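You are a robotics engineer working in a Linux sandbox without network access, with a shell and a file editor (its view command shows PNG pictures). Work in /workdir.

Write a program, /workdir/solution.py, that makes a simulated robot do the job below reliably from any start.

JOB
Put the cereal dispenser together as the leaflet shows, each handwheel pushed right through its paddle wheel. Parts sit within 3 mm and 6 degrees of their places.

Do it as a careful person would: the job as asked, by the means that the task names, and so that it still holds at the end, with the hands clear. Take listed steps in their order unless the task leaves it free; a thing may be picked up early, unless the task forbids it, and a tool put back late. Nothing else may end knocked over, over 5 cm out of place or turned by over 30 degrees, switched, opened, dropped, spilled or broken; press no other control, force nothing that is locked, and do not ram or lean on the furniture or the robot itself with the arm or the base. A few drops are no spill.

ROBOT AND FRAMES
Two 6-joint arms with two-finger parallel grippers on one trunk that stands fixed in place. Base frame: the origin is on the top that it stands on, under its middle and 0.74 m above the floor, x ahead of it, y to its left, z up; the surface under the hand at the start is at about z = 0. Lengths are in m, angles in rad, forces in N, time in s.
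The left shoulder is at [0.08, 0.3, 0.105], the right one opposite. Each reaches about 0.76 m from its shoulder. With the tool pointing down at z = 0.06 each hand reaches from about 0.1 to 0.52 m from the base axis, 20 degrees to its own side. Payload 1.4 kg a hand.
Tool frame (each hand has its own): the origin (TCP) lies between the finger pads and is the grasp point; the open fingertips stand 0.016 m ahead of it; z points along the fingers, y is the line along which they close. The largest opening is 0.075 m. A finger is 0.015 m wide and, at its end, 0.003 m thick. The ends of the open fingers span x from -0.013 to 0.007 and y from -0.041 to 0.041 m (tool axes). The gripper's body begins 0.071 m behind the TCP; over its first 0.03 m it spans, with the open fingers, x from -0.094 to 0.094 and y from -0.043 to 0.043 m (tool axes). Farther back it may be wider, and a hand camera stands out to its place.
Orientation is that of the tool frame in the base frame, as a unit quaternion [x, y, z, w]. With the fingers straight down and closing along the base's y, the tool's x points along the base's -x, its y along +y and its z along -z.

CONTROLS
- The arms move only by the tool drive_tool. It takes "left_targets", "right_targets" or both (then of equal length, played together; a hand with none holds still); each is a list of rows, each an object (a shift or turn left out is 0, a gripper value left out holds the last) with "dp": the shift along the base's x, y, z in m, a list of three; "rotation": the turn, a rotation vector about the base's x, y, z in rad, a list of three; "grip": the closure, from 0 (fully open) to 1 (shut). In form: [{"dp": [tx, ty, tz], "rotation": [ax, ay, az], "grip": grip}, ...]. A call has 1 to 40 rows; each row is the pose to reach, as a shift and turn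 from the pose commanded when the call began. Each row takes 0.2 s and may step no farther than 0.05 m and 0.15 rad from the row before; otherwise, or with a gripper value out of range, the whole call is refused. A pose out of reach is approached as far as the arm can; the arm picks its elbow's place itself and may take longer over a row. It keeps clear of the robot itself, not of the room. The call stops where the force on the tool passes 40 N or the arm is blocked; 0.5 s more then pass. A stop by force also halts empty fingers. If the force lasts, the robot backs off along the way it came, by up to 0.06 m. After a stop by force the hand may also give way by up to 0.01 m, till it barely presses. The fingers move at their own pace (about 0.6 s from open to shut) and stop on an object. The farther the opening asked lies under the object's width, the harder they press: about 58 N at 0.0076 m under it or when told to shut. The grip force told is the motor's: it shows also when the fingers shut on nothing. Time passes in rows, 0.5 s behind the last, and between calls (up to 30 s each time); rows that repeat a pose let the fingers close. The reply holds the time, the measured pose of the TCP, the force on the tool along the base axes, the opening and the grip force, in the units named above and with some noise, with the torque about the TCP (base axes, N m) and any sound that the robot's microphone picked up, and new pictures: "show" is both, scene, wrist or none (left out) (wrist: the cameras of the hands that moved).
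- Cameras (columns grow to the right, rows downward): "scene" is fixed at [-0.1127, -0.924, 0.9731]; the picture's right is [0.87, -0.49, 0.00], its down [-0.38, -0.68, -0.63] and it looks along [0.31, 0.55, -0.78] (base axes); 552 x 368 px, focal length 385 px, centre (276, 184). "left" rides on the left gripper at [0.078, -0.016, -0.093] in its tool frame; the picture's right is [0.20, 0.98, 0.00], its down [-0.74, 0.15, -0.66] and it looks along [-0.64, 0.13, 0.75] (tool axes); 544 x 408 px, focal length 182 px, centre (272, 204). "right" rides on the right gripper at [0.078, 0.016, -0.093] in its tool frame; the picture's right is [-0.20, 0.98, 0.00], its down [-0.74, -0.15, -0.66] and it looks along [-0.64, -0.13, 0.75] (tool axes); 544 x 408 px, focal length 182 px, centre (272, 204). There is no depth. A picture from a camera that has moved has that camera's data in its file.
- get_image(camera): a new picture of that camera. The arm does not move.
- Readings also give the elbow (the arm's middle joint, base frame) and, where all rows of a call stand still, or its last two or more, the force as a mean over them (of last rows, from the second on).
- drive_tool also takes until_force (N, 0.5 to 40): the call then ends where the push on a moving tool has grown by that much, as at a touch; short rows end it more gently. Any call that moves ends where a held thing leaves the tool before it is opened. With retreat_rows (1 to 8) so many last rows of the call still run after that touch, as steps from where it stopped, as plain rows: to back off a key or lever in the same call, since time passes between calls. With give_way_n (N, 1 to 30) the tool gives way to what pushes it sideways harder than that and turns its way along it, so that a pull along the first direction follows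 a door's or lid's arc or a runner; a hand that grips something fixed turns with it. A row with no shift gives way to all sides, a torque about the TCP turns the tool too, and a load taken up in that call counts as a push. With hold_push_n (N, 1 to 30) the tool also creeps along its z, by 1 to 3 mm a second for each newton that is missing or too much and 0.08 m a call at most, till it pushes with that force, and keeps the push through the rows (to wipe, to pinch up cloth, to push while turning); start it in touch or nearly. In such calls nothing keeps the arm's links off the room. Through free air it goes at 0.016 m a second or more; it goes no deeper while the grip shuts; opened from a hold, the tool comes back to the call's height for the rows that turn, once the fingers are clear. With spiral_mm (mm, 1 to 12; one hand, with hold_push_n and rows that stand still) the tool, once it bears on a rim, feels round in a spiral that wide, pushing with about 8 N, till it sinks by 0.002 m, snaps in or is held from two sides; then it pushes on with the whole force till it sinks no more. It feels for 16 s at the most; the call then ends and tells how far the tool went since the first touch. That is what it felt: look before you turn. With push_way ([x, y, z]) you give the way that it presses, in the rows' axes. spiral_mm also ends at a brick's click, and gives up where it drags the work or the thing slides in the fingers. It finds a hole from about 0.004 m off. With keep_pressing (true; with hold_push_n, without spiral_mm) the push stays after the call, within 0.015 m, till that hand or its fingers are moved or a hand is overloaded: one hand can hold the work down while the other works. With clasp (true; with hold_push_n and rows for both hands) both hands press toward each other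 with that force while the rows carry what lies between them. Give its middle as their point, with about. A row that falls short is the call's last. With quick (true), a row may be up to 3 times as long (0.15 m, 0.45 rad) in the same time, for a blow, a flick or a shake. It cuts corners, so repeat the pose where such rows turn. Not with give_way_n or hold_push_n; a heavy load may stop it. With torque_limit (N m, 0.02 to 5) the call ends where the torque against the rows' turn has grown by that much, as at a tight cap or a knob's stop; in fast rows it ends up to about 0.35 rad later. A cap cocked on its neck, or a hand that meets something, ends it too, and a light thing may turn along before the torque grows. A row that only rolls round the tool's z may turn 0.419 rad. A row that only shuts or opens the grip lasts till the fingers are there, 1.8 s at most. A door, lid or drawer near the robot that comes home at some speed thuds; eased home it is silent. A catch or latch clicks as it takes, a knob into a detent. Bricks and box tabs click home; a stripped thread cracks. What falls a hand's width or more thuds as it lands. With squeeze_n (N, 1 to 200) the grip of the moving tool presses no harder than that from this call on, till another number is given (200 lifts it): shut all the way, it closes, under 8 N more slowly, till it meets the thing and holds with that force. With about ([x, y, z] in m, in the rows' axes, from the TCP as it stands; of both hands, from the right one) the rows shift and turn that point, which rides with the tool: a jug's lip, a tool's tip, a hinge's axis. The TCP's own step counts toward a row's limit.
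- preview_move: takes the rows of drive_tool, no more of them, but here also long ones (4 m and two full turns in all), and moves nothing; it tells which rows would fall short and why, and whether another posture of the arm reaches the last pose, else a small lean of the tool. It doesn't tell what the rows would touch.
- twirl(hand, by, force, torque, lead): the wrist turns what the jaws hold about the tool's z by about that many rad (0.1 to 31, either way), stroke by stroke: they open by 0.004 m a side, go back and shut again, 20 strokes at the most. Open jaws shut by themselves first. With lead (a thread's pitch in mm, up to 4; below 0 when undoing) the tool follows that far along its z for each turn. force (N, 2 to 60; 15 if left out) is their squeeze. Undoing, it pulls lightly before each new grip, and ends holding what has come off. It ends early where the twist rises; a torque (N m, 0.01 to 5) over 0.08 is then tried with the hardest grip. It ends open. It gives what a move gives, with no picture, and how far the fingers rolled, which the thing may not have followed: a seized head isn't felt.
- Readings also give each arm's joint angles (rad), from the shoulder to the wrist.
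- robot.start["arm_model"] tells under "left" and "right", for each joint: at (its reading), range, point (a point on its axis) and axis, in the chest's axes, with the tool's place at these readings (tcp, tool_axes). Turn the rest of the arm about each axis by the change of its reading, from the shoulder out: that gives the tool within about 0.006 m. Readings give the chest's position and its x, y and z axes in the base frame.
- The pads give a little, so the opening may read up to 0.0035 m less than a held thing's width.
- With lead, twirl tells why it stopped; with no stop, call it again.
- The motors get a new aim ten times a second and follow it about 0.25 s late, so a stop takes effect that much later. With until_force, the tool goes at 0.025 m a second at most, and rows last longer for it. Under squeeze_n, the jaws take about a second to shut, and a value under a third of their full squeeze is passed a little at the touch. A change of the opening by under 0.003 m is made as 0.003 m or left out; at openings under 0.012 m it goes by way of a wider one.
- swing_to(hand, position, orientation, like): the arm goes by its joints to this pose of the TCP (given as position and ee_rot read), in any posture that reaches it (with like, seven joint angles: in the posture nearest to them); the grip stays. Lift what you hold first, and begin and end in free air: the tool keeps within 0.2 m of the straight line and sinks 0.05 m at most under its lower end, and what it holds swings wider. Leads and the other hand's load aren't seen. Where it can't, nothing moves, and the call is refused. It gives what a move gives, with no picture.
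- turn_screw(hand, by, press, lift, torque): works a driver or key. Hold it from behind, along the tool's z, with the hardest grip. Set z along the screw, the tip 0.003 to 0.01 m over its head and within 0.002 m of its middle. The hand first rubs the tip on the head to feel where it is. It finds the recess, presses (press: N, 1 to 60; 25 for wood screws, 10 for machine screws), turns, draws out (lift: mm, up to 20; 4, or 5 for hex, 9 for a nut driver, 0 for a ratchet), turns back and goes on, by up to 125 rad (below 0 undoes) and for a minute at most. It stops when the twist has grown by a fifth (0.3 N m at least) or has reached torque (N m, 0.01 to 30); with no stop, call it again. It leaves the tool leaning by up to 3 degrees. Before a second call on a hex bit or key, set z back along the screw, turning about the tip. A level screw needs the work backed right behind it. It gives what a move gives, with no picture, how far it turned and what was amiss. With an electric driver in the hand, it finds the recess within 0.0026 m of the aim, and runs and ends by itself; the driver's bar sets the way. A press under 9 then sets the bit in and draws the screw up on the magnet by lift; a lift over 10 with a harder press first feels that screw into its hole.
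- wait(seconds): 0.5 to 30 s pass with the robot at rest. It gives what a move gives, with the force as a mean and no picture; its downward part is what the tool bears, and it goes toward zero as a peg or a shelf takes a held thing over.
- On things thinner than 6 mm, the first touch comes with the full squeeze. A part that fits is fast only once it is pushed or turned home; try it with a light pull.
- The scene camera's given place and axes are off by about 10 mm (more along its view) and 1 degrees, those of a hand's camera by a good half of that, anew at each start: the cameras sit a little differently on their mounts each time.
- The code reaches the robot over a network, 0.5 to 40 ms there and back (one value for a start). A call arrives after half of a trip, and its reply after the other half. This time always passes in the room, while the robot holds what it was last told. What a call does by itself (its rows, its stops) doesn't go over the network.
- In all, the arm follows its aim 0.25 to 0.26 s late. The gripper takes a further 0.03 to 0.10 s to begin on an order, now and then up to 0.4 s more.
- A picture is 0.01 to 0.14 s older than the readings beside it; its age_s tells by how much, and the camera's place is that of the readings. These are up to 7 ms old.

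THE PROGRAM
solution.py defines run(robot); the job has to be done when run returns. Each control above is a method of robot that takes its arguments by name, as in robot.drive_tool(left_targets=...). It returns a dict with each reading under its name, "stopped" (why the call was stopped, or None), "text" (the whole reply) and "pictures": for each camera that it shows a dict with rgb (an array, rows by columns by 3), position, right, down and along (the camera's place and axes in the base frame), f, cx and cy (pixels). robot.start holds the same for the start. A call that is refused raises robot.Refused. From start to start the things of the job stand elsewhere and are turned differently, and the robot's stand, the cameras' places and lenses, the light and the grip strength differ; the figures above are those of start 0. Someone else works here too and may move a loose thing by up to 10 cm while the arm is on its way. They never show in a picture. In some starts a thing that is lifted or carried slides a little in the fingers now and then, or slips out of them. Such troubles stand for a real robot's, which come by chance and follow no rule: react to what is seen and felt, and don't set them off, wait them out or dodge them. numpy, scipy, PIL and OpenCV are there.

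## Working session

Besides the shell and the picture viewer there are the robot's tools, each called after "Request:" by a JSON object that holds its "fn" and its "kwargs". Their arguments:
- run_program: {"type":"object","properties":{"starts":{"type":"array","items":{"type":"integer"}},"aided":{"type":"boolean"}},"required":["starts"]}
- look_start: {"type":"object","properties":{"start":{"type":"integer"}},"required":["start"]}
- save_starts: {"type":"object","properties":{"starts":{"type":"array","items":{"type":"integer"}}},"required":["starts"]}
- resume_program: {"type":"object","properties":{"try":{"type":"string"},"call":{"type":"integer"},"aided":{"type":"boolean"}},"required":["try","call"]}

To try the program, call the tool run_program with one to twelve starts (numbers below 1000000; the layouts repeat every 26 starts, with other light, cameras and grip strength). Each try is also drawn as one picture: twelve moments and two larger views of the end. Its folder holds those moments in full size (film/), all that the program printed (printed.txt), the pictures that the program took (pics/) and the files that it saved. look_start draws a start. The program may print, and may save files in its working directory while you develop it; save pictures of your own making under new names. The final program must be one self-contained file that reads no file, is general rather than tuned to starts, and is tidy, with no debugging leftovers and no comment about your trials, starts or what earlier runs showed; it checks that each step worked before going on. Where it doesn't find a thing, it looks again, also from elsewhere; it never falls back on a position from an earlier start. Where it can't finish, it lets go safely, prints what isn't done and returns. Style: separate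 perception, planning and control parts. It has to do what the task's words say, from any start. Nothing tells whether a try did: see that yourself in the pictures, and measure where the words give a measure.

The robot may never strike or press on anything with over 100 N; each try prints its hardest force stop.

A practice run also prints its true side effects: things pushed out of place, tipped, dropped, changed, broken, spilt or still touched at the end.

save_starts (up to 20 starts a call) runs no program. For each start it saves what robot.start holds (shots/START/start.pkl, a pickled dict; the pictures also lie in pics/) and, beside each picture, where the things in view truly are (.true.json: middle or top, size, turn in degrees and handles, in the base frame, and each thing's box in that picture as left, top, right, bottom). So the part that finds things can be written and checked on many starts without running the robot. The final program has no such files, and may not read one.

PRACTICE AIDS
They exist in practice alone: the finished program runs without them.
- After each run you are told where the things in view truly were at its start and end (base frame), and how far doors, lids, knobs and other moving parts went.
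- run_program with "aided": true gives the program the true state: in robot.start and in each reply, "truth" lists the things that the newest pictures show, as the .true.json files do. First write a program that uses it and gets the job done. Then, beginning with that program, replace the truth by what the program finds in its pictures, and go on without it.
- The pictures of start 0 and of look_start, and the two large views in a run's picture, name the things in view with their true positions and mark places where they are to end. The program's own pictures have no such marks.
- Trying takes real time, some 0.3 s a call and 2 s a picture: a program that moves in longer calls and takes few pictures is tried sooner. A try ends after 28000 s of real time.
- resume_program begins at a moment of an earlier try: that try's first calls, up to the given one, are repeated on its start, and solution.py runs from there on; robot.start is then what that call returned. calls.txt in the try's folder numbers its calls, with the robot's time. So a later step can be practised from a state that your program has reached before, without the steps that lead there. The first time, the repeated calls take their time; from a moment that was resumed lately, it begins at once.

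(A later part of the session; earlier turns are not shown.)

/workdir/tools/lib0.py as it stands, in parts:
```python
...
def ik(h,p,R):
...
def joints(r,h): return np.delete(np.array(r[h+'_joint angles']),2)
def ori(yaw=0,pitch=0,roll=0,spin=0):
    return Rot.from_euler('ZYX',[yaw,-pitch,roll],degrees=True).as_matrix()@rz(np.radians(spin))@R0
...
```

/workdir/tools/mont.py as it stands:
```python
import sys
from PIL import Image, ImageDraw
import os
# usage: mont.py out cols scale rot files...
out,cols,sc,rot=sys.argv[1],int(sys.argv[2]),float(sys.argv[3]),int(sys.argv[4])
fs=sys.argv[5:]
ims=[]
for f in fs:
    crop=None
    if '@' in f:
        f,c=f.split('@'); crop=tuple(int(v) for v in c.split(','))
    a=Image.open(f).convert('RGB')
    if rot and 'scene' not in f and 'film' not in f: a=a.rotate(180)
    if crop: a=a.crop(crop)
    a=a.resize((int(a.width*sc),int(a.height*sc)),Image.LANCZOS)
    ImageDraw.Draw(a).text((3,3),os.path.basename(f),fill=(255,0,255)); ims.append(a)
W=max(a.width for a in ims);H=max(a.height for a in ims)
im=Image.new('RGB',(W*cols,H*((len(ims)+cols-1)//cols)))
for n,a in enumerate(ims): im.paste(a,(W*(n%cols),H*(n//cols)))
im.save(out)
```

```bash
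cd /workdir; python3 - <<'E'
import sys; sys.path.insert(0,'/workdir/tools')
from lib0 import *
L=pickle.load(open('runs/006_start5/log.pkl','rb'))
q0=ik('right',np.array([0.3,-0.3,0.175]),ori(0,15))
for j in range(6):
    rs=[r for t,r in L if t==f'j{j}']
    print('joint',j)
    print(' cmd ',' '.join('%6.2f'%np.degrees(r['qc'][j]-q0[j]) for r in rs))
    print(' read',' '.join('%6.2f'%np.degrees(joints(r,'right')[j]-q0[j]) for r in rs))
    print(' others first,last',np.degrees(joints(rs[0],'right')-q0).round(2),np.degrees(joints(rs[-1],'right')-q0).round(2))
print([k for k in rs[0]]); print([r['t'] for r in rs[:6]])
E
D=runs/006_start5/pics; python3 tools/mont.py view/a.png 3 1.5 1 $(ls $D/*_left.png | tail -7 | sed 's/$/@170,60,544,408/')
```

```text
joint 0
 cmd    0.40   0.80   1.20   1.60   2.00   2.08   2.16   2.24   2.40   1.60   0.80   0.40   0.00  -0.40  -0.80  -1.20  -1.60  -2.00  -2.40   0.00
 read   0.52   0.69   0.92   1.20   1.60   1.72   1.72   2.01   2.12   1.72   1.32   0.69   0.52   0.11  -0.52  -0.69  -0.80  -1.60  -2.01  -0.11
 others first,last [ 0.52  0.56 -0.87  1.24 -0.79  0.69] [-0.11  0.45 -0.41  0.95 -0.62  0.52]
joint 1
 cmd    0.40   0.80   1.20   1.60   2.00   2.08   2.16   2.24   2.40   1.60   0.80   0.40   0.00  -0.40  -0.80  -1.20  -1.60  -2.00  -2.40   0.00
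 read   0.56   0.56   0.56   0.68   1.25   1.36   1.36   1.36   1.36   1.25   1.25   1.25   1.25   1.19   0.45  -0.13  -0.13  -0.70  -1.21  -0.35
 others first,last [-0.11  0.56 -0.41  0.95 -0.62  0.52] [-0.11 -0.35 -0.3   0.83 -0.62  0.4 ]
joint 2
 cmd    0.40   0.80   1.20   1.60   2.00   2.08   2.16   2.24   2.40   1.60   0.80   0.40   0.00  -0.40  -0.80  -1.20  -1.60  -2.00  -2.40   0.00
 read  -0.30  -0.30   0.22   0.68   0.79   1.08   1.31   1.31   1.31   1.31   1.31   1.31   1.19   1.08   0.28  -0.18  -0.47  -0.81  -1.10  -0.98
 others first,last [-0.11 -0.35 -0.3   0.83 -0.62  0.4 ] [-0.17 -0.35 -0.98  0.83 -0.62  0.4 ]
joint 3
 cmd    1.25   2.50   3.75   5.00   6.25   6.50   6.75   7.00   7.50   5.00   2.50   1.25   0.00  -1.25  -2.50  -3.75  -5.00  -6.25  -7.50   0.00
 read   0.83   0.95   2.50   3.81   5.13   5.30   5.53   5.82   6.33   6.33   4.10   2.61   1.41   0.20  -0.88  -1.86  -3.46  -4.49  -5.75  -1.46
 others first,last [-0.29 -0.35 -0.87  0.83 -0.62  0.4 ] [-0.29 -0.24 -0.58 -1.46 -0.62  0.11]
joint 4
 cmd    1.25   2.50   3.75   5.00   6.25   6.50   6.75   7.00   7.50   5.00   2.50   1.25   0.00  -1.25  -2.50  -3.75  -5.00  -6.25  -7.50   0.00
 read   0.13   1.27   2.48   3.91   5.40   5.51   5.51   6.09   6.60   6.09   3.79   2.19   0.99  -0.22  -1.42  -2.62  -3.83  -5.20  -6.52  -1.19
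 others first,last [-0.29 -0.24 -0.58 -1.29  0.13  0.11] [-0.17 -0.24 -0.41 -1.   -1.19  0.17]
joint 5
 cmd    2.00   4.00   6.00   8.00  10.00  10.40  10.80  11.20  12.00   8.00   4.00   2.00   0.00  -2.00  -4.00  -6.00  -8.00 -10.00 -12.00   0.00
 read   1.32   3.09   5.10   7.28   9.11   9.40  10.03  10.60  11.17   8.88   4.93   2.69   0.69  -1.09  -2.92  -4.81  -6.88  -8.82 -10.77  -1.09
 others first,last [ 0.   -0.24 -0.41 -1.   -0.91  1.32] [ 0.   -0.24 -0.18 -0.88 -0.68 -1.09]
['stopped', 'text', 't', 'left_position', 'left_ee_rot', 'left_contact_force', 'left_torque', 'left_finger_gap', 'left_grip_force', 'left_joint angles', 'left_elbow', 'right_position', 'right_ee_rot', 'right_contact_force', 'right_torque', 'right_finger_gap', 'right_grip_force', 'right_joint angles', 'right_elbow', "right joints allow a turn about the tool's z of", 'chest position', 'chest axes', 'truth', 'pictures', 'qc']
[98.2, 99.1, 100.0, 101.0, 101.9, 102.9]
```

View /workdir/view/a.png

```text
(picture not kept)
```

```bash
cd /workdir; ls . tools runs
```

```text
.:
pics
runs
shots
solution.py
start0
tools
view

runs:
002_start1
004_start0
005_start0
006_start5

tools:
__pycache__
kin0.py
lay.py
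lib0.py
mont.py
```

```bash
cd /workdir
mkdir -p src; cat > src/a_math.py <<'E'
"""Assembles the cereal dispenser in the leaflet's order."""
import cv2
import numpy as np
from scipy import ndimage
from scipy.spatial.transform import Rotation

# ======================================================================================
# Geometry
# ======================================================================================

MM = 0.001
DEG = np.pi / 180
UP = np.array([0.0, 0.0, 1.0])


def rot_x(a):
    c, s = np.cos(a), np.sin(a)
    return np.array([[1, 0, 0], [0, c, -s], [0, s, c]])


def rot_y(a):
    c, s = np.cos(a), np.sin(a)
    return np.array([[c, 0, s], [0, 1, 0], [-s, 0, c]])


def rot_z(a):
    c, s = np.cos(a), np.sin(a)
    return np.array([[c, -s, 0], [s, c, 0], [0, 0, 1]])


def rot_exp(vector):
    return cv2.Rodrigues(np.asarray(vector, float))[0]


def rot_log(matrix):
    return Rotation.from_matrix(matrix).as_rotvec()


def frame(position=(0, 0, 0), rotation=None):
    pose = np.eye(4)
    pose[:3, 3] = position
    if rotation is not None:
        pose[:3, :3] = rotation
    return pose


def flat(x, y, yaw, z=0.0):
    return frame((x, y, z), rot_z(yaw))


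def inverse(pose):
    return frame(-pose[:3, :3].T @ pose[:3, 3], pose[:3, :3].T)


def carry(pose, points):
    return np.asarray(points) @ pose[:3, :3].T + pose[:3, 3]


def nudged(pose, twist):
    """The pose shifted and turned in its own axes."""
    return pose @ frame(twist[:3], rot_exp(twist[3:]))


def offset(start, end):
    """The twist, in the axes of start, that takes start to end."""
    step = inverse(start) @ end
    return np.r_[step[:3, 3], rot_log(step[:3, :3])]


def shifted(pose, shift):
    return frame(pose[:3, 3] + shift, pose[:3, :3])


def blend(start, end, share):
    return nudged(start, share * offset(start, end))


def skew(v):
    return np.array([[0, -v[2], v[1]], [v[2], 0, -v[0]], [-v[1], v[0], 0]])


def adjoint(pose):
    """Maps a twist in the pose's own axes to the same motion in its parent's axes."""
    out = np.zeros((6, 6))
    out[:3, :3] = out[3:, 3:] = pose[:3, :3]
    out[:3, 3:] = skew(pose[:3, 3]) @ pose[:3, :3]
    return out


def norm(v):
    return np.linalg.norm(v, axis=-1)


def unit(v):
    return v / np.maximum(norm(v), 1e-12)[..., None]


def wrap(angle, period=2 * np.pi):
    return (angle + period / 2) % period - period / 2


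def yaw_of(pose):
    return np.arctan2(pose[1, 0] - pose[0, 1], pose[0, 0] + pose[1, 1])


def tilt_of(pose):
    return np.arccos(np.clip(pose[2, 2], -1, 1))
E
D=runs/005_start0/pics; python3 tools/mont.py view/a.png 2 6 1 $D/058_right.png@230,200,360,320 $D/062_right.png@230,190,360,310 $D/069_right.png@205,215,345,320 $D/042_right.png@255,200,385,320
```

```text
(no output)
```

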